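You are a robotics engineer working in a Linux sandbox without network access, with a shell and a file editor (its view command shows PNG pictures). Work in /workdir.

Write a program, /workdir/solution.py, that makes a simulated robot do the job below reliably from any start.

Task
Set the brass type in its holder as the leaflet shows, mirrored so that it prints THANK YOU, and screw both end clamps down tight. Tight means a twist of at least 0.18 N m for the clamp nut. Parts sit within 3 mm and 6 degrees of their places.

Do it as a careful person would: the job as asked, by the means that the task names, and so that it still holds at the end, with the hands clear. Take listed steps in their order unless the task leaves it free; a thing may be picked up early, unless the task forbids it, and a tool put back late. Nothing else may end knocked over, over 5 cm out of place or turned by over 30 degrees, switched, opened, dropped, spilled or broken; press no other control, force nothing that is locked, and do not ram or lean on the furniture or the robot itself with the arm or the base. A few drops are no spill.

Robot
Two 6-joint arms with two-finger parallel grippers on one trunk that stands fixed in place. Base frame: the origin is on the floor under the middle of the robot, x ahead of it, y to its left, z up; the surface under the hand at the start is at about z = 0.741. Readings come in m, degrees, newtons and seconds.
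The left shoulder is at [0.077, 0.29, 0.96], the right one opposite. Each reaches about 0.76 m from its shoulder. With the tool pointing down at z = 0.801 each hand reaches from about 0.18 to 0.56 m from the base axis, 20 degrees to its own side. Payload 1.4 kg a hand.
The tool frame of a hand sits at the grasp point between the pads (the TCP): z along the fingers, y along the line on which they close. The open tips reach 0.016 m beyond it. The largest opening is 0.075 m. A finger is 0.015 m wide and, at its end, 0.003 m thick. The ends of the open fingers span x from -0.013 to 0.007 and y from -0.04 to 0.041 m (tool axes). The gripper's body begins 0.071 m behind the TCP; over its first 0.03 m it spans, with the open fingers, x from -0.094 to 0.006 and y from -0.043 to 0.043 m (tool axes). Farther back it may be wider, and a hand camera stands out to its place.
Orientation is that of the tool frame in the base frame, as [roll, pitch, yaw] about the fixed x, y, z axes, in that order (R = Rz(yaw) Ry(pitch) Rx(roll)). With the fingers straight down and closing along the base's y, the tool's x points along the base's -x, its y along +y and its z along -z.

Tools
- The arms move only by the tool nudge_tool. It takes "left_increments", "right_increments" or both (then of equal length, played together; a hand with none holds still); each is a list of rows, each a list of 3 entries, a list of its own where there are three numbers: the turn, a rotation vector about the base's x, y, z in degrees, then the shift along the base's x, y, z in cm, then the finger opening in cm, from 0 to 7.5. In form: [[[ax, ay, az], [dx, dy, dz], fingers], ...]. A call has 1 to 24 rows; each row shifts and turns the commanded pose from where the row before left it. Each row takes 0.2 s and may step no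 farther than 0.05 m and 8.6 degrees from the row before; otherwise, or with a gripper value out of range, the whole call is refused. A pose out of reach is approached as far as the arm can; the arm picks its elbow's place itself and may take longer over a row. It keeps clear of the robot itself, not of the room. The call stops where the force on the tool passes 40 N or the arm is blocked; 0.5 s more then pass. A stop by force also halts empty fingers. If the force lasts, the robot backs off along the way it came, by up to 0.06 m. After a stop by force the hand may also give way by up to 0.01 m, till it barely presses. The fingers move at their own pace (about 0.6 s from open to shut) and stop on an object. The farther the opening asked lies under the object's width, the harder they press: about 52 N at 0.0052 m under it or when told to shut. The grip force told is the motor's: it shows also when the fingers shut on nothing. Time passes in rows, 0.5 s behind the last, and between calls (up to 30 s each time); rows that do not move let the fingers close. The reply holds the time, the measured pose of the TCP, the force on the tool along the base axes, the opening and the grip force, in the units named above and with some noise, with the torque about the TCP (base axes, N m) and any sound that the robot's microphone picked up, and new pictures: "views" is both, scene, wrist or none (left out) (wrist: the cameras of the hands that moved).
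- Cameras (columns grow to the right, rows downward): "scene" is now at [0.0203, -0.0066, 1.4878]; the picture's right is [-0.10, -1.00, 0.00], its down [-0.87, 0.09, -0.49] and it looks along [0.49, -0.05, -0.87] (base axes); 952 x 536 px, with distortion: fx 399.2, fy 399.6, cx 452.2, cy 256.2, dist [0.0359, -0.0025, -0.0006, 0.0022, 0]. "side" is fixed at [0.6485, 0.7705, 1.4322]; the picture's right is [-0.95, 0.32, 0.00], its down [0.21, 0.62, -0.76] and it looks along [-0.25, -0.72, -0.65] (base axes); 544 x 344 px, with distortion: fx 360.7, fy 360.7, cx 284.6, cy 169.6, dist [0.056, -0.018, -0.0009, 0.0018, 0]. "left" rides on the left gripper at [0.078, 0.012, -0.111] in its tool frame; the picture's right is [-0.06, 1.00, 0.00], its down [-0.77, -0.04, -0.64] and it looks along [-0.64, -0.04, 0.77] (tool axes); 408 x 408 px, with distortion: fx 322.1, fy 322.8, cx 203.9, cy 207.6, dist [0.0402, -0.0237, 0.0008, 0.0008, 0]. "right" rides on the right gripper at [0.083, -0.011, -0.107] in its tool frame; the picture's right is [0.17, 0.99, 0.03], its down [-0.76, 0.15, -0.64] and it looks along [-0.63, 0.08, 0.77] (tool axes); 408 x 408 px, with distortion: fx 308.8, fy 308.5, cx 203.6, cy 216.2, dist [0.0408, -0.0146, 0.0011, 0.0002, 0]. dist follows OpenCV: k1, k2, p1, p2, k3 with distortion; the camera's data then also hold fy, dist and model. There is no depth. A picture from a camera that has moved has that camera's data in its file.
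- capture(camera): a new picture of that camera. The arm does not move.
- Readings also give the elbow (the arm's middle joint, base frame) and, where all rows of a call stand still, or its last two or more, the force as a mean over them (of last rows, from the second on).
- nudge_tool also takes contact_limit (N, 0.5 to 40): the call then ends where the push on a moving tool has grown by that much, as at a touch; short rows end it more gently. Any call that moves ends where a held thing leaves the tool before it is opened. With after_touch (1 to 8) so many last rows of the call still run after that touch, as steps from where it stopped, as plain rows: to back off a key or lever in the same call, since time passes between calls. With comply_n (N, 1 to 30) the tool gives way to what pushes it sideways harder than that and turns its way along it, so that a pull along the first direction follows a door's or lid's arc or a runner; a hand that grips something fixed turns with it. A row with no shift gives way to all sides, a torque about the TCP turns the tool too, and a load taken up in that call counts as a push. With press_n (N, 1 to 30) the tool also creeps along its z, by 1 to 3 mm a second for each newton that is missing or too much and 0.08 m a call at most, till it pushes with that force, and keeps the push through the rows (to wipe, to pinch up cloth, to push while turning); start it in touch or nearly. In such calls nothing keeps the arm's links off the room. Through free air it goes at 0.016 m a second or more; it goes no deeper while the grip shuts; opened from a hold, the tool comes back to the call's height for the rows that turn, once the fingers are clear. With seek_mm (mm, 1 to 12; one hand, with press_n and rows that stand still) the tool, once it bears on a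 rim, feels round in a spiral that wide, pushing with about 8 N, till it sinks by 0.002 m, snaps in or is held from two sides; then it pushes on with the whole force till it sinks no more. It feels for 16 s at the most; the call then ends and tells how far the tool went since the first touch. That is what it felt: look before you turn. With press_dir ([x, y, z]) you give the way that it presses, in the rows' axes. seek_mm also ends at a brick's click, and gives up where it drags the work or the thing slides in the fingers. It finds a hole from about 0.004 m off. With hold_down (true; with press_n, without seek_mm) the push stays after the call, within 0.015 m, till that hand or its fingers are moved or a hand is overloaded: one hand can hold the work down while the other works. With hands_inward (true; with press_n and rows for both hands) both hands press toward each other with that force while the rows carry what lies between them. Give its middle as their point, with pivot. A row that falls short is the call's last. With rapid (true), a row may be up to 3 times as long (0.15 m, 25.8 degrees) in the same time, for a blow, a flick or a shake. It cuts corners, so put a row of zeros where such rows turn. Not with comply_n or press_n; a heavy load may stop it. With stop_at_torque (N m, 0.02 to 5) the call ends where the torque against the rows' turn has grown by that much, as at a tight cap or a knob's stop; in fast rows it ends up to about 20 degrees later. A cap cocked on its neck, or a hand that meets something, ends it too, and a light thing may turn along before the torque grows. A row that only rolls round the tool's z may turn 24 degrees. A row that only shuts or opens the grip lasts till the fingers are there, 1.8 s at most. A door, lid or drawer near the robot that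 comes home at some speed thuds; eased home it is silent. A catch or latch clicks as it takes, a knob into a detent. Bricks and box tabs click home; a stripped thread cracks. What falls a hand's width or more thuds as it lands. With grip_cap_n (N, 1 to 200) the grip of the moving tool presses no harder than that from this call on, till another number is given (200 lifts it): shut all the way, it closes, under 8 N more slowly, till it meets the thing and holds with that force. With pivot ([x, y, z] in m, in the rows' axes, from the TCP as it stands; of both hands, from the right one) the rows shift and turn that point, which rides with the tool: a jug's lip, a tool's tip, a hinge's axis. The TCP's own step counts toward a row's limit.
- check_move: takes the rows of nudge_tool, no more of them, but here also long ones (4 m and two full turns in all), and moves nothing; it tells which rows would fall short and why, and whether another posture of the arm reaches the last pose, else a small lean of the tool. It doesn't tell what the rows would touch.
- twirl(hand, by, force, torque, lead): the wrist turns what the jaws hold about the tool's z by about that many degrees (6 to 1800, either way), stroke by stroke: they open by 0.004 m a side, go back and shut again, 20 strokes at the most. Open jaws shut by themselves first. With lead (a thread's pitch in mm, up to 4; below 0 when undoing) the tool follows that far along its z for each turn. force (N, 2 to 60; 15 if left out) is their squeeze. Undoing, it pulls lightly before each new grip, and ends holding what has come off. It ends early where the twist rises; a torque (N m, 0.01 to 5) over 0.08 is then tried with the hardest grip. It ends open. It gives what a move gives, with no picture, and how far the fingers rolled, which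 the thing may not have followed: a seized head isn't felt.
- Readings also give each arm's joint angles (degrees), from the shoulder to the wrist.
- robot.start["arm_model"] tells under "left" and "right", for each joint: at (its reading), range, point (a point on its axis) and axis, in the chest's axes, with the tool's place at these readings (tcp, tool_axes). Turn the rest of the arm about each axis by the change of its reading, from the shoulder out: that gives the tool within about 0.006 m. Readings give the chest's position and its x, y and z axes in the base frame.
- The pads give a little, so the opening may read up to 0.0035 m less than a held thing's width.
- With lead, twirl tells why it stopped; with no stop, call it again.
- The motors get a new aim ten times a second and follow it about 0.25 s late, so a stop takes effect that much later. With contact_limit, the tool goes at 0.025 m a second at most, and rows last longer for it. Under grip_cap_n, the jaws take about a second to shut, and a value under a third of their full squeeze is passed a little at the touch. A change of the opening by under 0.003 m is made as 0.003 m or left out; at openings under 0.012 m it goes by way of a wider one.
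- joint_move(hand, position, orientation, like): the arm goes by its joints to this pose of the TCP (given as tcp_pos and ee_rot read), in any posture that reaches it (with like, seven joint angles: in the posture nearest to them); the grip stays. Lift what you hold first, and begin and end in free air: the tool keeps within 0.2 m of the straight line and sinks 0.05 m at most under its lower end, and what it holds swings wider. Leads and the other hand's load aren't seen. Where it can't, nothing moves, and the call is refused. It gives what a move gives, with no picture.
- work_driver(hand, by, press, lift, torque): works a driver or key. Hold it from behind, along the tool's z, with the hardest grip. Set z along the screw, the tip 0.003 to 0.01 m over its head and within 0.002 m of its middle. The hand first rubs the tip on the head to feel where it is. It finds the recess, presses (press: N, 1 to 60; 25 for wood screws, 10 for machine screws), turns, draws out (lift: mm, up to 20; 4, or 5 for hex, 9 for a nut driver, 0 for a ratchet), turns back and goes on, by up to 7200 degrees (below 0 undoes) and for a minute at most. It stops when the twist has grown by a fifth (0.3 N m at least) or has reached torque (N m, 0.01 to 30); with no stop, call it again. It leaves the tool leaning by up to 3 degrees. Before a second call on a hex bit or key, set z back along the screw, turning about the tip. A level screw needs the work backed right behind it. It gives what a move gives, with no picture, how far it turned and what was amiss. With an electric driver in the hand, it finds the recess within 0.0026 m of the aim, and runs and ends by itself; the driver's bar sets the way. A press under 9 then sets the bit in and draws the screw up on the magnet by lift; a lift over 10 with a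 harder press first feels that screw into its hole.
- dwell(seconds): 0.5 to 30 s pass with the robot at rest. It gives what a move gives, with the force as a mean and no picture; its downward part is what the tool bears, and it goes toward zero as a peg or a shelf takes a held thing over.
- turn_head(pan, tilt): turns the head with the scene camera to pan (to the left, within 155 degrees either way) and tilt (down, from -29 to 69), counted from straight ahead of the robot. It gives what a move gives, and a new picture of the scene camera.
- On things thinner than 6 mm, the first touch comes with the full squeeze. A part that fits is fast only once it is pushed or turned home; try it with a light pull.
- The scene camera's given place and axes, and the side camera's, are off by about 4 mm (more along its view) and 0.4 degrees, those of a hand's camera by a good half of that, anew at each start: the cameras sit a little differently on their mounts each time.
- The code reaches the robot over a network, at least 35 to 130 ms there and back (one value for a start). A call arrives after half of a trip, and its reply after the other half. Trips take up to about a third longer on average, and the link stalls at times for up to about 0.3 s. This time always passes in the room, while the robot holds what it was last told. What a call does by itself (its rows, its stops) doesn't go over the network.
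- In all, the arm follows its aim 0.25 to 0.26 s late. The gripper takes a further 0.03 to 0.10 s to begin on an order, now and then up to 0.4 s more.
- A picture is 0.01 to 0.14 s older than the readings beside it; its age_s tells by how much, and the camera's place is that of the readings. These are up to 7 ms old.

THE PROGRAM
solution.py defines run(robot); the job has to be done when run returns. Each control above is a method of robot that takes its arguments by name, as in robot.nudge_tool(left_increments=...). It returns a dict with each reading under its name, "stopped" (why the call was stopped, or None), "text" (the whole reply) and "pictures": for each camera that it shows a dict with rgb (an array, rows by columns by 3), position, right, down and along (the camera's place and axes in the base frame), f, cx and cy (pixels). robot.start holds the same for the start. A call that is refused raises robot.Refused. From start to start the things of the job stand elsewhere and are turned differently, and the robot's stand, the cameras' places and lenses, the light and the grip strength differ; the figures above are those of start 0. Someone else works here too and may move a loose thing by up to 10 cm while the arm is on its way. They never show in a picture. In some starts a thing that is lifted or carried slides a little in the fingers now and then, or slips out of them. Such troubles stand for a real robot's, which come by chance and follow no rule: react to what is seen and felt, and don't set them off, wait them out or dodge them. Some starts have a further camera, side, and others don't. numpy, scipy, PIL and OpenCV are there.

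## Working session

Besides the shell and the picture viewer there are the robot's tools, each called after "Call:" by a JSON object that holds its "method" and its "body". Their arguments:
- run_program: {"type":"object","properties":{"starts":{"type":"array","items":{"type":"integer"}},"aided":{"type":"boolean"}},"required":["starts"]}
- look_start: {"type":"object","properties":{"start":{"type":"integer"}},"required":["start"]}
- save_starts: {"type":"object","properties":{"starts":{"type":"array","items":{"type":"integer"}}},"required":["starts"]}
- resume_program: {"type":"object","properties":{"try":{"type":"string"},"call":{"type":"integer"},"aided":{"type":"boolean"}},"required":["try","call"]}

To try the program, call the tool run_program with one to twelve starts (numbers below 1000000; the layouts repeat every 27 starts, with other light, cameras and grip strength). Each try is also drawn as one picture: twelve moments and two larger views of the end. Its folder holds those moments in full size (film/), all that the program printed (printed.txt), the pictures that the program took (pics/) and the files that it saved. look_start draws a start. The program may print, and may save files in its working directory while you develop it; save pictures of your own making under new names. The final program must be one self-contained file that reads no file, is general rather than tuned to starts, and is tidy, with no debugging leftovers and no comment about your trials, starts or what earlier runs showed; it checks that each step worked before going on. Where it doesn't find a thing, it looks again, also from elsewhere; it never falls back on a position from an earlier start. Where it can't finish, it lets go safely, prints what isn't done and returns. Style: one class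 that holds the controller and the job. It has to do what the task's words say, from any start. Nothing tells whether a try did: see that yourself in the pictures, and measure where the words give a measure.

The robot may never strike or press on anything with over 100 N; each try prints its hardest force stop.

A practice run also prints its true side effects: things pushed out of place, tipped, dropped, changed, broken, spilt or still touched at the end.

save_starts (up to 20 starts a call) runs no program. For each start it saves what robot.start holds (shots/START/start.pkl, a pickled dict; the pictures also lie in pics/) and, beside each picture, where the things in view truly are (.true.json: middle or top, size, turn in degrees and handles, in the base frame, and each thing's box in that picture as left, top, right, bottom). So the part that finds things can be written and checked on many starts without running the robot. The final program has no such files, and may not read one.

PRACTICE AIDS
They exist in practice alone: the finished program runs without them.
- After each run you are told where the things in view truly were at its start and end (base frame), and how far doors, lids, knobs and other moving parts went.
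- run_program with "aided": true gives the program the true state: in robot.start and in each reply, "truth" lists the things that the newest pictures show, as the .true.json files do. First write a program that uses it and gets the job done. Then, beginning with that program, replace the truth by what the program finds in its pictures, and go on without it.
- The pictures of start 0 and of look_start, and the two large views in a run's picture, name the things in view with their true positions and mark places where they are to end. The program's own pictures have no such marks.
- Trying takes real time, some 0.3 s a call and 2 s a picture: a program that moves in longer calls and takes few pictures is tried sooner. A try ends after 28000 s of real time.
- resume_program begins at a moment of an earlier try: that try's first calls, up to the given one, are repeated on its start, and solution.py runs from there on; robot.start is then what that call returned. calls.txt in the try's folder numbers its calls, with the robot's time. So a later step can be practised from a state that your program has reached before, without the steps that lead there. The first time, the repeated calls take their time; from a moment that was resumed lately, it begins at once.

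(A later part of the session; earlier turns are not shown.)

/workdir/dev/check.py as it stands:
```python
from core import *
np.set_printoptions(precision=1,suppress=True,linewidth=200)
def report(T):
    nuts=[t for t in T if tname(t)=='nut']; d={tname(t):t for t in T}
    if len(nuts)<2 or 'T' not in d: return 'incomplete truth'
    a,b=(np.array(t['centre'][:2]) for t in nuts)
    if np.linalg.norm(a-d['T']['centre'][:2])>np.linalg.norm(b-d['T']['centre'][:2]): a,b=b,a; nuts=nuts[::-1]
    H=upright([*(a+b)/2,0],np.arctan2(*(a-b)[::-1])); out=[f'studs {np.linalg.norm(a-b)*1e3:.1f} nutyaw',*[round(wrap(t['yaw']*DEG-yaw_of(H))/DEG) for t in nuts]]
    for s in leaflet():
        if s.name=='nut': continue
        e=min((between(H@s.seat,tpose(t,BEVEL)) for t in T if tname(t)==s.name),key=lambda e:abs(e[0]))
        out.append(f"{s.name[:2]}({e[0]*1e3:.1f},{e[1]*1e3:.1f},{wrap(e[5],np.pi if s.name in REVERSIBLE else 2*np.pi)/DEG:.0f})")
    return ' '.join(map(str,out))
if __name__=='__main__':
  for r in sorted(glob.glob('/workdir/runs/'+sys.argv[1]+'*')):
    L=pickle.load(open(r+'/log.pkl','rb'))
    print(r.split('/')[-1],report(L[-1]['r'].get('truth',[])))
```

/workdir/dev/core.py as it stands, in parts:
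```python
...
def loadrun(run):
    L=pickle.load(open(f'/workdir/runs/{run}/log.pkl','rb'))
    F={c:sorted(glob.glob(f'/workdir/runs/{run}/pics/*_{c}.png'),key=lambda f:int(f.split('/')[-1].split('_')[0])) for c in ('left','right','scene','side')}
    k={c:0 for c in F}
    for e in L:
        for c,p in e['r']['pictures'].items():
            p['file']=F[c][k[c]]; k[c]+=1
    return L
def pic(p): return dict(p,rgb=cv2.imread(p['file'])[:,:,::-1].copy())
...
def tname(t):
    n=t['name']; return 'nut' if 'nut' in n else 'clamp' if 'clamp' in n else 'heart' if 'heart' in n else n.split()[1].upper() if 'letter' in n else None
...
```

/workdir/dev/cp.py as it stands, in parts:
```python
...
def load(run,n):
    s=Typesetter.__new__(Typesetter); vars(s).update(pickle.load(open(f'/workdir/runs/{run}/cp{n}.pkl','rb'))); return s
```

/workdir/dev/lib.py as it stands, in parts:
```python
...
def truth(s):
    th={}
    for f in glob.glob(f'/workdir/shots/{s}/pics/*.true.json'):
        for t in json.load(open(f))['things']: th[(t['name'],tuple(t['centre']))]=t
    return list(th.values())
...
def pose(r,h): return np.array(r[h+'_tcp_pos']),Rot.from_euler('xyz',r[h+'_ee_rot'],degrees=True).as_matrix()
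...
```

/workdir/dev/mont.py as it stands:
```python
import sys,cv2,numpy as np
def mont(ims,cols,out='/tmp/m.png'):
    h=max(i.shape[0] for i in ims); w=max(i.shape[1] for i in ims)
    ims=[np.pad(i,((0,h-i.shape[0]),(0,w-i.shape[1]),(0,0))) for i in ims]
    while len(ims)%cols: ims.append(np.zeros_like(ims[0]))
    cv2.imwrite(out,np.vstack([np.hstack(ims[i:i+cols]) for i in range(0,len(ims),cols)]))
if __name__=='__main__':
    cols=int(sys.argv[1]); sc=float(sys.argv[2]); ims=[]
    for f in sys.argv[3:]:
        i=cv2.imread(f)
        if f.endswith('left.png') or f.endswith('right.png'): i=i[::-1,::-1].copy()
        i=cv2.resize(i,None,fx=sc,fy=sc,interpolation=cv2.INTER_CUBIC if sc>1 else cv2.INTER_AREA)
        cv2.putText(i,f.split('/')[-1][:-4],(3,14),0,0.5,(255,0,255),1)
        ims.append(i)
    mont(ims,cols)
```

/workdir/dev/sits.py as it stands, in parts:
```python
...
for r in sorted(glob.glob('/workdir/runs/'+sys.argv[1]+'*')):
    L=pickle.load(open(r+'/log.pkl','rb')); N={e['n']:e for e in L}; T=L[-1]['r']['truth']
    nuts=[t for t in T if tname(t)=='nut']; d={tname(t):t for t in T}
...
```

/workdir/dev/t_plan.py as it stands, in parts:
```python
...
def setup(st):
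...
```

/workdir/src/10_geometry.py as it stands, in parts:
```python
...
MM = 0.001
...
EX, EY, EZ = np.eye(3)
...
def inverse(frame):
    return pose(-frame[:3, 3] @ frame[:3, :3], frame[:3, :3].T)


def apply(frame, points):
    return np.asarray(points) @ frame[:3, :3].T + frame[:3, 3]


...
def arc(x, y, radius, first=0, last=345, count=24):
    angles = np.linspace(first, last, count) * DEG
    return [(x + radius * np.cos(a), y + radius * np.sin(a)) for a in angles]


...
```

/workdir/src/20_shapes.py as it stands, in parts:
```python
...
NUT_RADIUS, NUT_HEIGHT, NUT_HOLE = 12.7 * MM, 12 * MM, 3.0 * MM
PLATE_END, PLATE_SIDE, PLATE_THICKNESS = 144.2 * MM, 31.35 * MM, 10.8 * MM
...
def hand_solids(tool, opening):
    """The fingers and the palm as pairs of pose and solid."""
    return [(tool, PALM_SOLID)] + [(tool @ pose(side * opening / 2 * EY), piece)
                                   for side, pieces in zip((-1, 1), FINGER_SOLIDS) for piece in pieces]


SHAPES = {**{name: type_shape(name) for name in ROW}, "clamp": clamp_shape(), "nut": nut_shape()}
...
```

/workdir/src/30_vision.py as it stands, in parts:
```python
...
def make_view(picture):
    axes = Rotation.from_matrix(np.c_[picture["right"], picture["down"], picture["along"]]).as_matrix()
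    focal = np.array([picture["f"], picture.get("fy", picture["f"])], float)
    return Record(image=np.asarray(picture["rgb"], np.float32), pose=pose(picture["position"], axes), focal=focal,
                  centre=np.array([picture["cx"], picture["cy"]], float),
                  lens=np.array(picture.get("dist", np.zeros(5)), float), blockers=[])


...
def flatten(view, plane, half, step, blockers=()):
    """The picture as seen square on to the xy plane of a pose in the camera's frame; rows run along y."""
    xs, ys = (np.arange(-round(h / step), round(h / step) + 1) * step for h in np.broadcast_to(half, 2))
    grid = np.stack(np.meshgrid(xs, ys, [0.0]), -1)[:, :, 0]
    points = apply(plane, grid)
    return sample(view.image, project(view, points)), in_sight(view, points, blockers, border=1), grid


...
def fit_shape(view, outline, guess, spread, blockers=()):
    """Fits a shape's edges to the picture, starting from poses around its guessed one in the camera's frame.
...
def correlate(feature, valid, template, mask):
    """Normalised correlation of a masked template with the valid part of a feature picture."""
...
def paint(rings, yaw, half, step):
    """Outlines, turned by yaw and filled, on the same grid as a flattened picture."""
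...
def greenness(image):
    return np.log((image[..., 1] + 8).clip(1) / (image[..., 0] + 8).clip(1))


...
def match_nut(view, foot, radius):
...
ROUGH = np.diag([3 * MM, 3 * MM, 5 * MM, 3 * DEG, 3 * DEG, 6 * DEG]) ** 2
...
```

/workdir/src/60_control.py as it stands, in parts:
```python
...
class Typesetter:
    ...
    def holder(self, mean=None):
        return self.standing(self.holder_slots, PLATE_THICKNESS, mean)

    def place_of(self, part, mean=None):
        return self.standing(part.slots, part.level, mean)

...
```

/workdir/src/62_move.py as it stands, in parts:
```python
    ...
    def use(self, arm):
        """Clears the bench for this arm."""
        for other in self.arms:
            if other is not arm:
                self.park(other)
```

```bash
cd /workdir/dev; python3 check.py 034; grep -n "recognise\|odd" ../runs/034_start41/notes.txt | grep -v "fit recognise" | cut -c1-150 | awk 'NR<=24 || (NR>24 && /recognise/)' | head -50; ls ../runs/034_start41/*.png
```

```text
034_start29 studs 240.0 nutyaw 100 77 cl(0.2,-1.0,0) T(0.6,-0.2,0) H(0.2,-0.3,0) A(1.2,0.7,0) N(1.4,-0.4,0) K(1.8,0.5,0) he(2.0,-0.6,0) Y(1.6,0.4,0) O(1.2,0.3,-1) U(0.6,0.2,0) cl(1.2,-0.2,-1)
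034_start35 studs 273.1 nutyaw 69 68 cl(16.9,-0.7,174) T(143.9,-225.3,-39) H(135.0,-98.5,89) A(509.0,-37.8,-71) N(196.7,-149.0,-81) K(168.5,97.2,25) he(85.3,-87.2,-57) Y(356.7,95.5,33) O(475.1,-64.3,15) U(577.3,50.5,9) cl(-255.3,0.7,-6)
034_start36 studs 239.3 nutyaw -91 71 cl(-0.2,-0.4,-0) T(-0.0,0.2,-0) H(0.5,0.5,-0) A(0.4,-0.4,-0) N(0.6,-0.3,-0) K(0.9,-0.1,-0) he(1.9,0.0,-0) Y(1.4,-0.1,-0) O(-0.0,-0.2,-0) U(0.2,-0.1,-0) cl(-0.3,0.6,-0)
034_start37 studs 239.3 nutyaw -168 135 cl(-0.2,0.4,0) T(0.1,0.8,0) H(-0.5,-0.4,0) A(0.4,0.4,0) N(0.6,0.3,0) K(0.9,0.1,0) he(0.9,0.1,0) Y(-0.7,-0.7,0) O(-0.2,-0.8,0) U(0.2,0.1,0) cl(0.7,-0.7,0)
034_start40 studs 239.7 nutyaw 119 28 cl(1.0,0.2,0) T(1.3,0.6,-1) H(0.9,0.3,-1) A(0.8,-0.0,-1) N(1.0,0.6,-1) K(1.3,0.3,0) he(1.4,-0.1,0) Y(1.0,0.4,0) O(0.6,-0.0,0) U(-0.2,0.5,0) cl(1.0,0.2,0)
034_start41 studs 250.1 nutyaw 105 -79 cl(5.5,-0.4,-176) T(96.5,3.8,-175) H(130.1,5.0,5) A(165.1,6.1,-175) N(201.2,8.4,5) K(235.6,9.6,-175) he(273.7,11.1,-176) Y(313.3,12.6,-176) O(351.7,15.2,4) U(388.1,16.5,-175) cl(-243.9,0.4,4)
034_start42 studs 239.5 nutyaw 171 87 cl(0.9,-0.2,0) T(1.3,0.0,0) H(0.9,0.2,0) A(1.8,0.3,0) N(-0.0,-0.4,-1) K(0.3,-0.2,-1) he(0.4,0.0,-1) Y(1.1,0.3,-1) O(0.6,-0.4,-1) U(-0.1,-0.1,-1) cl(0.9,-0.2,0)
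034_start43 studs 239.1 nutyaw -13 34 cl(0.8,-0.4,-0) T(1.2,-0.3,-0) H(0.7,0.2,-0) A(1.7,-0.3,-0) N(1.9,0.2,-0) K(2.4,-0.3,-0) he(1.5,0.1,-0) Y(2.1,-0.5,-0) O(0.7,-0.1,-0) U(-0.9,-0.7,-0) cl(0.7,0.6,-0)
034_start44 studs 240.0 nutyaw -125 -16 cl(1.2,1.0,0) T(0.6,1.0,0) H(1.2,0.0,0) A(1.2,0.0,0) N(0.4,1.0,1) K(-0.1,0.0,0) he(1.0,0.0,0) Y(0.6,0.0,0) O(1.2,0.0,0) U(0.6,0.0,0) cl(0.2,0.0,0)
034_start45 studs 239.1 nutyaw -47 145 cl(0.7,0.8,0) T(1.1,-0.1,-1) H(0.7,0.4,0) A(1.7,0.0,0) N(1.9,0.6,0) K(2.3,0.1,0) he(2.4,0.7,0) Y(2.1,0.2,-2) O(-0.3,-0.4,-1) U(0.1,0.2,-1) cl(-0.3,-0.2,0)
034_start46 studs 239.1 nutyaw 166 60 cl(-0.3,-0.5,0) T(0.1,-0.5,0) H(-0.2,0.1,0) A(0.7,-0.3,0) N(0.9,-0.7,0) K(1.3,-0.2,0) he(1.4,-0.5,0) Y(1.1,0.2,0) O(0.7,-0.2,0) U(0.1,0.4,0) cl(-0.3,-0.5,0)
034_start48 studs 239.0 nutyaw 102 -139 cl(0.7,0.0,0) T(1.1,0.0,0) H(0.7,0.0,0) A(0.7,0.0,0) N(-0.1,0.0,-1) K(0.4,0.0,-1) he(0.5,0.0,0) Y(-0.9,0.0,0) O(-0.3,1.0,0) U(0.1,1.0,-1) cl(-0.3,-1.2,-1)
18:[24]    recognise [328.   0.] [('H', 1.06, 0.88)]
21:[28]    recognise [538. -56.] [('A', 0.97, 0.87)]
25:[30]    recognise [316. -68.] [('U', 1.04, 0.93)]
29:[32]    recognise [ 438. -208.] [('clamp', 0.87, 0.95)]
31:[34]    recognise [ 418. -302.] []
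32:[36]    recognise [ 418. -302.] []
33:[38]    recognise [ 594. -344.] [('Y', 0.97, 0.83)]
35:[40]    recognise [ 692. -550.] []
36:[42]    recognise [ 692. -550.] []
37:[44]    recognise [ 730. -576.] []
40:[48]    recognise [390.  28.] [('heart', 1.06, 0.81)]
42:[50]    recognise [548.  62.] [('K', 0.95, 0.93)]
44:[52]    recognise [602. 104.] [('N', 1.01, 0.93)]
47:[54]    recognise [316. 140.] [('nut', 0.74, 1.0)]
50:[56]    recognise [532. 152.] [('clamp', 0.88, 0.96)]
52:[58]    recognise [634. 344.] [('T', 1.02, 0.88)]
54:[60]    recognise [454. 366.] [('O', 1.06, 0.94), ('O', 1.06, 0.83)]
56:[63]     fit odd H 0.87
57:[63]     fit odd A 0.88
58:[63]     fit odd U 0.9
59:[63]     fit odd clamp 0.73
60:[63]     fit odd None 0.57
61:[63]     fit odd Y 0.0
62:[63]     fit odd None 0.37
71:[65]    recognise [ 598. -246.] [('Y', 0.93, 0.78)]
170:[125]    recognise [ 418. -300.] []
171:[127]    recognise [ 418. -300.] []
172:[129]    recognise [ 692. -548.] []
173:[131]    recognise [ 692. -548.] [('heart', 0.85, 0.46)]
174:[133]    recognise [ 730. -574.] []
1166:[1090]    recognise [ 418. -300.] []
1167:[1092]    recognise [ 418. -300.] []
1168:[1094]    recognise [ 692. -546.] []
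1169:[1096]    recognise [ 692. -546.] []
1170:[1098]    recognise [ 730. -572.] []
1232:[1106]    recognise [ 418. -300.] []
1233:[1108]    recognise [ 418. -300.] []
1234:[1110]    recognise [ 692. -546.] [('heart', 0.85, 0.47)]
1235:[1112]    recognise [ 692. -546.] []
1236:[1114]    recognise [ 730. -572.] []
1296:[1122]    recognise [ 418. -300.] []
1297:[1124]    recognise [ 418. -300.] []
1298:[1126]    recognise [ 692. -546.] []
1299:[1128]    recognise [ 692. -546.] []
1300:[1130]    recognise [ 730. -572.] []
1362:[1138]    recognise [ 418. -300.] []
1363:[1140]    recognise [ 418. -300.] []
1364:[1142]    recognise [ 692. -546.] []
1365:[1144]    recognise [ 692. -546.] []
1366:[1146]    recognise [ 728. -572.] []
../runs/034_start41/chart1088.png
../runs/034_start41/chart1101.png
../runs/034_start41/chart1102.png
../runs/034_start41/chart1103.png
../runs/034_start41/chart1104.png
../runs/034_start41/chart1117.png
../runs/034_start41/chart1118.png
../runs/034_start41/chart1119.png
../runs/034_start41/chart1120.png
../runs/034_start41/chart1133.png
../runs/034_start41/chart1134.png
../runs/034_start41/chart1135.png
../runs/034_start41/chart1136.png
../runs/034_start41/chart1149.png
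../runs/034_start41/chart1150.png
../runs/034_start41/chart1151.png
../runs/034_start41/chart1152.png
../runs/034_start41/chart1165.png
../runs/034_start41/chart1166.png
../runs/034_start41/chart1167.png
../runs/034_start41/chart1168.png
../runs/034_start41/chart1181.png
../runs/034_start41/chart1182.png
../runs/034_start41/chart1183.png
../runs/034_start41/chart1184.png
../runs/034_start41/chart1197.png
../runs/034_start41/chart1198.png
../runs/034_start41/chart1199.png
../runs/034_start41/chart1200.png
../runs/034_start41/chart1213.png
../runs/034_start41/chart1214.png
../runs/034_start41/chart1215.png
../runs/034_start41/chart123.png
../runs/034_start41/chart136.png
../runs/034_start41/chart137.png
../runs/034_start41/chart138.png
../runs/034_start41/chart22.png
../runs/034_start41/chart3.png
../runs/034_start41/chart63.png
../runs/034_start41/chart68.png
../runs/034_start41/chart69.png
../runs/034_start41/film.png
```

```bash
cd /workdir/dev; cat show.py; python3 show.py 034_start41 3 1 34 36 54 40 42 44 plain
```

```text
# show.py run cols scale n1 n2 ... [crop=r]
from core import *
run,cols,sc=sys.argv[1],int(sys.argv[2]),float(sys.argv[3]); L={e['n']:e for e in loadrun(run)}; ims=[]
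crop=[int(a[5:]) for a in sys.argv if a.startswith('crop=')]; plain='plain' in sys.argv
ns=[]
for a in sys.argv[4:]:
    if a[0].isdigit(): ns+=[int(a)] if '-' not in a else [n for n in range(int(a.split('-')[0]),int(a.split('-')[1])+1) if n in L and L[n]['r']['pictures']]
for n in ns:
    e=L[n]
    for h,p in e['r']['pictures'].items():
        i=cv2.resize(cv2.imread(p['file']),None,fx=sc,fy=sc,interpolation=cv2.INTER_CUBIC if sc>1 else cv2.INTER_AREA)
        for f in [] if plain else e['fits']:
            for u,k in zip(f['px'],f['w']): cv2.circle(i,tuple(np.round(((u+.5)*sc-.5)*16).astype(int)),10,(255,0,255) if k>.2 else (255,255,0),-1,cv2.LINE_AA,4)
        if h!='scene':
            if crop and 'mount' in e:
                u=((project(make_view(pic(p)),apply(e['mount'][h],TIP*EZ))+.5)*sc).astype(int); r=int(crop[0]*sc); i=np.pad(i,((r,r),(r,r),(0,0)))[u[1]:u[1]+2*r,u[0]:u[0]+2*r]
            i=i[::-1,::-1].copy()
        cv2.putText(i,f"{n} "+' '.join(f"{f['tag'].split()[-1]}:{f['share']:.2f}" for f in e['fits']),(3,14),0,.45,(0,255,255),1); ims.append(i)
mont(ims,cols)
```

View /tmp/m.png

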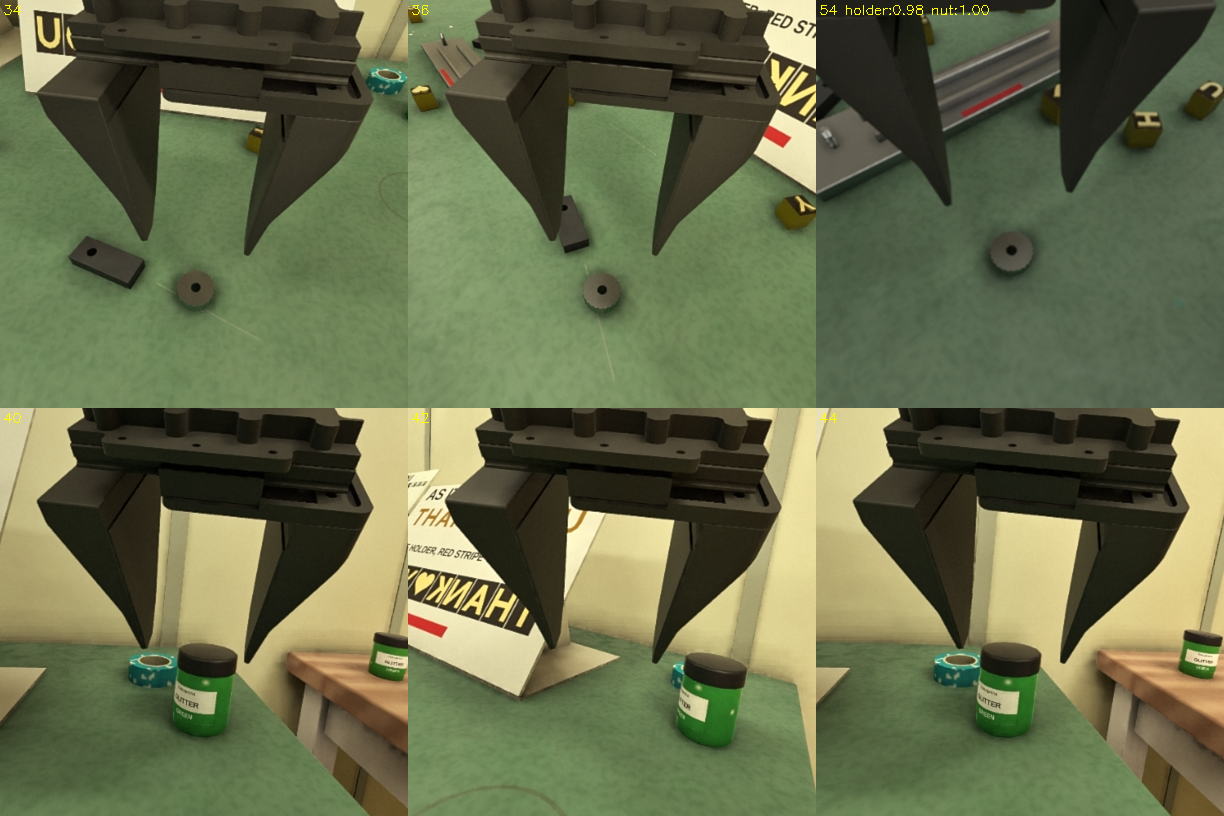

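```bash
cd /workdir/dev; cat > t_nut.py <<'E'
from core import *
import re
cases=[]
for r in sorted(glob.glob('/workdir/runs/03[124]_*')):
    run=r.split('/')[-1]; L={e['n']:e for e in loadrun(run)}
    for l in open(r+'/notes.txt'):
        m=re.match(r'\[(\d+)\]\s+recognise \[(.*?)\] (.*)',l)
        if not m or int(m[1])>1100: continue
        e=L[int(m[1])]; xy=np.array(m[2].split(),float)*MM; (h,p),=e['r']['pictures'].items()
        k=int(m[1])
        while 'mount' not in L[k] or L[k]['mount'][h] is None: k-=1
        mount=L[k]['mount'][h]; z=L[k]['holder'][2,3]-PLATE_THICKNESS
        cam=e['tool'][h]@inverse(mount)
        near=[t for t in e['r'].get('truth',[]) if tname(t) and np.linalg.norm(t['centre'][:2]-xy)<0.03]
        cases.append(dict(run=run,n=int(m[1]),p=p,middle=inverse(cam)@pose((*xy,z)),true=tname(near[0]) if near else None,blockers=hand_solids(mount,e['r'][h+'_width']),said=m[3]))
pickle.dump(cases,open('/tmp/cases.pkl','wb')); print(len(cases))
for c in cases:
    if (c['true'] or 'xx') not in c['said'] and not(c['true'] is None and c['said']=='[]'): print(c['run'],c['n'],c['true'],c['said'])
import collections
S=collections.defaultdict(list)
for c in cases:
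    for n,s,f in eval(c['said'])[:1]:
        if n==c['true']: S[n].append((s,f))
for n in S: print(n,len(S[n]),np.min(S[n],0),np.mean(S[n],0))
E
python3 t_nut.py; cat ../runs/03[124]_*/notes.txt | grep "  recognise" | grep "\[\]" | awk '{$1="";print}' | sort | uniq -c | sort -k4 | cut -c1-60 | tr '\n' ';' | sed 's/recognise//g; s/  */ /g'
python3 - <<'E'
import sys; sys.argv=['x']
from t_plan import *
np.set_printoptions(precision=3,suppress=True,linewidth=200)
P=[];Q=[];O=[]
for st in range(27):
    s=setup(st)
    if s is None: continue
    for p in s.parts:
        c=apply(s.place_of(p),SHAPES[p.name].box.mean(0)); P.append(c); Q.append(apply(inverse(s.holder()),c))
    O+=[(t['name'],t['centre'],t['size']) for t in truth(st) if not tname(t) and 'card' not in t['name'] and 'leaf' not in t['name']]
P=np.array(P);Q=np.array(Q); print();print(P.min(0),P.max(0),Q.min(0),Q.max(0),np.linalg.norm(Q,axis=1).max()); print(O)
E
```

```text
 2 [416. -18.] []; 1 [ 412. -212.] []; 18 [ 418. -300.] []; 2 [ 418. -302.] []; 4 [ 650. -532.] []; 2 [ 650. -582.] []; 2 [ 652. -580.] []; 2 [ 690. -564.] []; 2 [ 692. -544.] []; 12 [ 692. -546.] []; 1 [ 692. -548.] []; 2 [ 692. -550.] []; 2 [ 692. -566.] []; 1 [ 728. -572.] []; 6 [ 730. -572.] []; 1 [ 730. -574.] []; 1 [ 730. -576.] []; 1 [ 732. -572.] []; 2 [ 740. -422.] []; 1 [ 742. -498.] []; 1 [ 742. -578.] []; 1 [ 744. -494.] []; 2 [ 746. -456.] []; 1 [ 750. -584.] []; 2 [ 752. -442.] []; 1 [ 754. -486.] []; 2 [ 756. -358.] []; 1 [ 756. -486.] []; 1 [ 784. -450.] []; 1 [ 804. -382.] [];
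[ 0.236 -0.48   0.735] [0.706 0.49  0.758] [-0.415 -0.236 -0.005] [0.457 0.214 0.   ] 0.46083595042102476
[]Traceback (most recent call last):
  File "/workdir/dev/t_nut.py", line 15, in <module>
    cases.append(dict(run=run,n=int(m[1]),p=p,middle=inverse(cam)@pose((*xy,z)),true=tname(near[0]) if near else None,blockers=hand_solids(mount,e['r'][h+'_width']),said=m[3]))
                                                                                                                                                 ~~~~~~^^^^^^^^^^^^
KeyError: 'right_width'
```

```bash
cd /workdir/dev; sed -i "s/e\['r'\]\[h+'_width'\]/0.05/" t_nut.py; python3 t_nut.py
python3 - <<'E'
import sys; sys.argv=['x']
from t_plan import *
import matplotlib; matplotlib.use('Agg')
E
python3 - <<'E'
import sys; sys.argv=['x']
from t_plan import *
import re
im=np.full((760,1400,3),255,np.uint8)
def px(p): return int(700-p[1]*1e3),int(900-p[0]*1e3)
for x in np.arange(0.2,0.9,0.1): cv2.line(im,px((x,.7)),px((x,-.7)),(220,220,220)); cv2.putText(im,f'{x:.1f}',px((x,.69)),0,.5,0)
for y in np.arange(-.6,0.7,0.1): cv2.line(im,px((.1,y)),px((.9,y)),(220,220,220)); cv2.putText(im,f'{y:.1f}',px((.16,y)),0,.5,0)
for st in range(27):
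    for t in truth(st):
        if tname(t): cv2.circle(im,px(t['centre']),4,(200,0,0),-1)
        else: cv2.circle(im,px(t['centre']),6,(0,160,0),1)
seen=set()
for r in glob.glob('/workdir/runs/03[124]_*'):
    for l in open(r+'/notes.txt'):
        m=re.match(r'\[(\d+)\]\s+recognise \[(.*?)\] \[\]',l)
        if m: cv2.circle(im,px(np.array(m[2].split(),float)*MM),5,(0,0,255),-1)
    for e in pickle.load(open(r+'/log.pkl','rb')):
        if e['r']['pictures']:
            for t in e['r'].get('truth',[]):
                if not tname(t): cv2.circle(im,px(t['centre']),6,(0,160,0),1); seen.add((t['name'],tuple(t['size'])))
print(seen); cv2.imwrite('/tmp/m.png',cv2.resize(im,None,fx=.7,fy=.7,interpolation=cv2.INTER_AREA))
E
```

```text
324
034_start35 32 nut []
034_start40 34 None [('clamp', 0.79, 0.99)]
034_start40 36 None [('clamp', 0.8, 0.97)]
034_start40 58 None [('clamp', 0.93, 0.97)]
034_start41 34 nut []
034_start41 36 nut []
034_start41 125 nut []
034_start41 127 nut []
034_start41 131 None [('heart', 0.85, 0.46)]
034_start41 1090 nut []
034_start41 1092 nut []
O 21 [0.95 0.64] [1.021  0.9138]
H 20 [0.94 0.81] [1.0205 0.9065]
clamp 45 [0.71 0.87] [0.8733 0.9673]
Y 21 [0.93 0.78] [1.0038 0.9219]
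K 20 [0.94 0.87] [1.004 0.941]
nut 40 [0.66 0.96] [0.792 0.994]
N 21 [0.92 0.9 ] [0.9981 0.9448]
heart 21 [0.97 0.78] [1.0381 0.8881]
A 22 [0.95 0.81] [1.0259 0.8968]
T 22 [0.91 0.84] [1.0191 0.9173]
U 20 [0.99 0.86] [1.03  0.929]
{('proof card', (0.38, 0.163, 0.213)), ('leaflet', (0.42, 0.193, 0.265)), ('glitter jar', (0.044, 0.042, 0.056)), ('paper tape roll', (0.05, 0.048, 0.018)), ('paint bottle', (0.033, 0.031, 0.094))}Traceback (most recent call last):
  File "<stdin>", line 3, in <module>
ModuleNotFoundError: No module named 'matplotlib'
```

View /tmp/m.png

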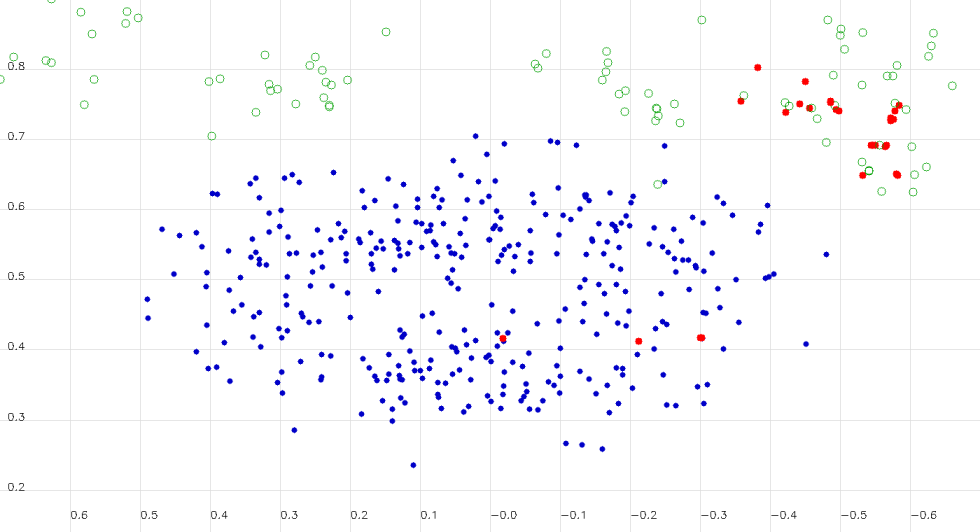

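```bash
cd /workdir/dev; cat > /tmp/t.py <<'E'
from core import *
cases=pickle.load(open('/tmp/cases.pkl','rb'))
def m2(view, foot, radius):
    step, half = 0.8 * MM, 17.6 * MM
    image, valid, grid = flatten(view, foot @ pose(NUT_HEIGHT * EZ), radius + half, step)
    def circle(r): return cv2.GaussianBlur(paint([arc(0, 0, r)], 0, half, step),None,0.7)
    a=correlate(-greenness(image),valid,circle(NUT_RADIUS),circle(16.5*MM))
    b=correlate(-np.log(image.mean(2).clip(0)+15),valid,circle(NUT_HOLE),circle(8*MM))
    s=(a+b)/2; r,c=np.unravel_index(s.argmax(),s.shape); k=round(half/step)
    return s[r,c],a[r,c],b[r,c],foot@pose(grid[r+k,c+k])
import collections
R=collections.defaultdict(list)
for c in cases:
    v=make_view(pic(c['p'])); v.blockers=c['blockers']
    s,a,b,P=m2(v,c['middle'],0.016); s0,_=match_nut(v,c['middle'],0.016)
    k=c['true'] if c['true'] in ('nut','clamp',None) else 'type'
    if 'clamp' in c['said'][:10]: k='clamp'
    R[k].append((s0,s,a,b,fit_shape(v,SHAPES['nut'],P,ROUGH).share))
np.set_printoptions(precision=2)
for k in R: print(k,len(R[k]),'min',np.min(R[k],0),'mean',np.mean(R[k],0),'max',np.max(R[k],0))
E
cp /tmp/t.py t_tmp.py; python3 t_tmp.py
```

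```text
type 188 min [0.32 0.33 0.11 0.18 0.31] mean [0.44 0.51 0.55 0.46 0.5 ] max [0.64 0.77 0.78 0.78 0.79]
clamp 48 min [0.2  0.32 0.07 0.06 0.27] mean [0.46 0.67 0.54 0.8  0.51] max [0.59 0.81 0.65 0.98 0.75]
nut 47 min [0.61 0.87 0.81 0.92 0.96] mean [0.76 0.92 0.88 0.96 0.99] max [0.94 0.97 0.96 0.98 1.  ]
None 41 min [ 0.16  0.15 -0.09  0.04  0.15] mean [0.39 0.34 0.31 0.37 0.5 ] max [0.5  0.53 0.57 0.58 0.77]
```

```bash
cd /workdir/dev; cat > slips.py <<'E'
from core import *
import re
np.set_printoptions(precision=3)
for r in sorted(sum((glob.glob(f'/workdir/runs/{a}*') for a in sys.argv[1:]),[])):
    L={e['n']:e for e in pickle.load(open(r+'/log.pkl','rb'))}; name=None; moves=0
    for l in open(r+'/notes.txt'):
        m=re.match(r'\[(\d+)\] MOVE (\w+) (\w+)',l)
        if m: name,h=m[2],m[3]; moves+=1
        m=re.match(r'\[(\d+)\] STOPPED.*left the tool',l)
        if m:
            n=int(m[1]); print(r.split('/')[-1],n,name,'move',moves,l[13:35])
            for k in (n-1,n,n+1): print('    ',L[k]['tool'][h][:3,3],L[k]['r'].get(h+'_width'),[(t['centre'],t['yaw'],t['tilt']) for t in L[k]['r'].get('truth',[]) if tname(t)==name])
    print(r.split('/')[-1],'moves',moves,'slid',[re.sub(r'\s+',' ',l.split('SLID')[1]) for l in open(r+'/notes.txt') if 'SLID' in l])
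E
python3 slips.py 032 034 | cut -c1-260
```

```text
032_start28 moves 20 slid [' [-0.2 0.1 -1. 0. 0.1 -0.1] ', ' [-0.1 -0. 0.4 0.1 2. -0.3] ']
032_start30 68 clamp move 1 stopped in row 6 (righ
     [ 0.399 -0.238  0.753] None [([0.538, 0.206, 0.741], -167.0, 0), ([0.402, -0.234, 0.741], 18.0, 0)]
     [ 0.399 -0.238  0.792] 0.0 [([0.538, 0.206, 0.741], -167.0, 0), ([0.4, -0.232, 0.741], 22.0, 0)]
     [ 0.399 -0.238  0.793] 0.0 [([0.538, 0.206, 0.741], -167.0, 0), ([0.4, -0.232, 0.741], 22.0, 0)]
032_start30 672 heart move 13  stopped in row 6 (lef
     [0.284 0.279 0.764] None [([0.286, 0.28, 0.747], -46.0, 0)]
     [0.285 0.279 0.794] 0.0 [([0.279, 0.289, 0.747], -15.0, 0)]
     [0.285 0.279 0.794] 0.0 [([0.279, 0.289, 0.747], -15.0, 0)]
032_start30 moves 21 slid []
032_start31 moves 19 slid [' [-0. -0.8 0.5 -3.4 -0. -0.1] ']
032_start32 moves 17 slid [' [ 0.2 0.1 -0.5 -0.2 -3.8 0. ] ', ' [-0.6 -0. 0.1 -0. 2.2 0.4] ', ' [ 0.6 -0. 0.9 0.1 1.1 -0.4] ']
032_start33 moves 15 slid []
032_start38 moves 19 slid [' [-0. -0. 0.1 0. 1.1 -0. ] ']
034_start29 moves 16 slid [' [-0.4 -0. 0.2 0.1 1.8 0.2] ', ' [ 0.2 -0. -0.2 0. -1.8 -0.3] ', ' [-0.1 -0. 0.4 0. 2.1 0.1] ', ' [ 0.2 -0.1 0.6 0.2 1.4 0.1] ', ' [ 0.2 0. -0.5 -0. -2.3 -0.2] ', ' [ 0.1 0. -0.2 -0.1 -1.5 -0.2] ', ' [-0.2 -0. 0.6 0. 3.1 0.1] ', ' [
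034_start35 moves 2 slid []
034_start36 moves 17 slid [' [-0.1 0. 1.4 -0.2 -1.6 -0. ] ', ' [-0.4 0.2 -0.1 -2.4 -4.6 0. ] ']
034_start37 moves 18 slid [' [-0.3 -0. 0.3 0.1 2.1 0.2] ']
034_start40 109 clamp move 2  stopped in row 7 (rig
     [0.321 0.102 0.749] None [([0.593, -0.104, 0.737], 25.0, 0), ([0.332, 0.095, 0.737], 133.0, 0)]
     [0.321 0.101 0.797] 0.0 [([0.593, -0.104, 0.737], 25.0, 0), ([0.326, 0.096, 0.737], 130.0, 0)]
     [0.321 0.101 0.797] 0.0 [([0.593, -0.104, 0.737], 25.0, 0), ([0.326, 0.096, 0.737], 130.0, 0)]
034_start40 195 nut move 4  stopped in row 5 (rig
     [ 0.348 -0.022  0.749] None [([0.52, -0.293, 0.738], -168.0, 0), ([0.349, -0.019, 0.738], 48.0, 1)]
     [ 0.35  -0.021  0.786] 0.0 [([0.52, -0.293, 0.738], -168.0, 0), ([0.343, -0.022, 0.738], 45.0, 0)]
     [ 0.35  -0.021  0.786] 0.0 [([0.52, -0.293, 0.738], -168.0, 0), ([0.343, -0.022, 0.738], 45.0, 0)]
034_start40 moves 17 slid [' [-0.2 -0. -1.2 -0. 0.9 0. ] ', ' [ 0.5 0. -0.3 0.1 -3.6 0.2] ']
034_start41 moves 16 slid [' [-0.5 0.2 1.1 -0.1 4.8 0.2] ', ' [ 1.3 -0.1 -0.4 -0.2 -5.1 -0. ] ', ' [-1.1 -0. 0.4 0.1 3.9 0. ] ', ' [ 1.2 -0. -0.4 -0.2 3.3 -0.2] ']
034_start42 moves 13 slid [' [-0.2 0. -0.6 -0.1 -2.9 0.1] ', ' [-0.7 0. -0.8 -0. 2.6 -0. ] ', ' [-0.4 0. 0. 0. 1.8 0.2] ']
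034_start43 moves 16 slid [' [-0.6 0. 0. 0. 2.1 0.2] ', ' [ 0.4 -0.1 1.1 0.1 2. -0. ] ']
034_start44 moves 19 slid [' [-0. -0. -0.6 -0.1 -3.1 -0. ] ', ' [ 0. -0. 0.7 -0. 2.6 0.1] ', ' [ 0.2 0. -0.7 0.1 -3.6 0.3] ', ' [ 0.3 -0. 1.1 -0. 2.1 -0. ] ']
034_start45 moves 19 slid [' [ 0.7 -0. -2.1 0.1 -3.2 0.1] ', ' [-0.1 0. 0.5 -0. 2.1 -0.1] ', ' [ 0.2 0. -0.1 -0.1 -2.8 -0. ] ']
034_start46 moves 18 slid []
034_start48 moves 16 slid [' [-0. 0.8 0.6 3.5 0. 0. ] ', ' [-0.3 -0. 0.2 -0. 1.9 0.1] ']
```

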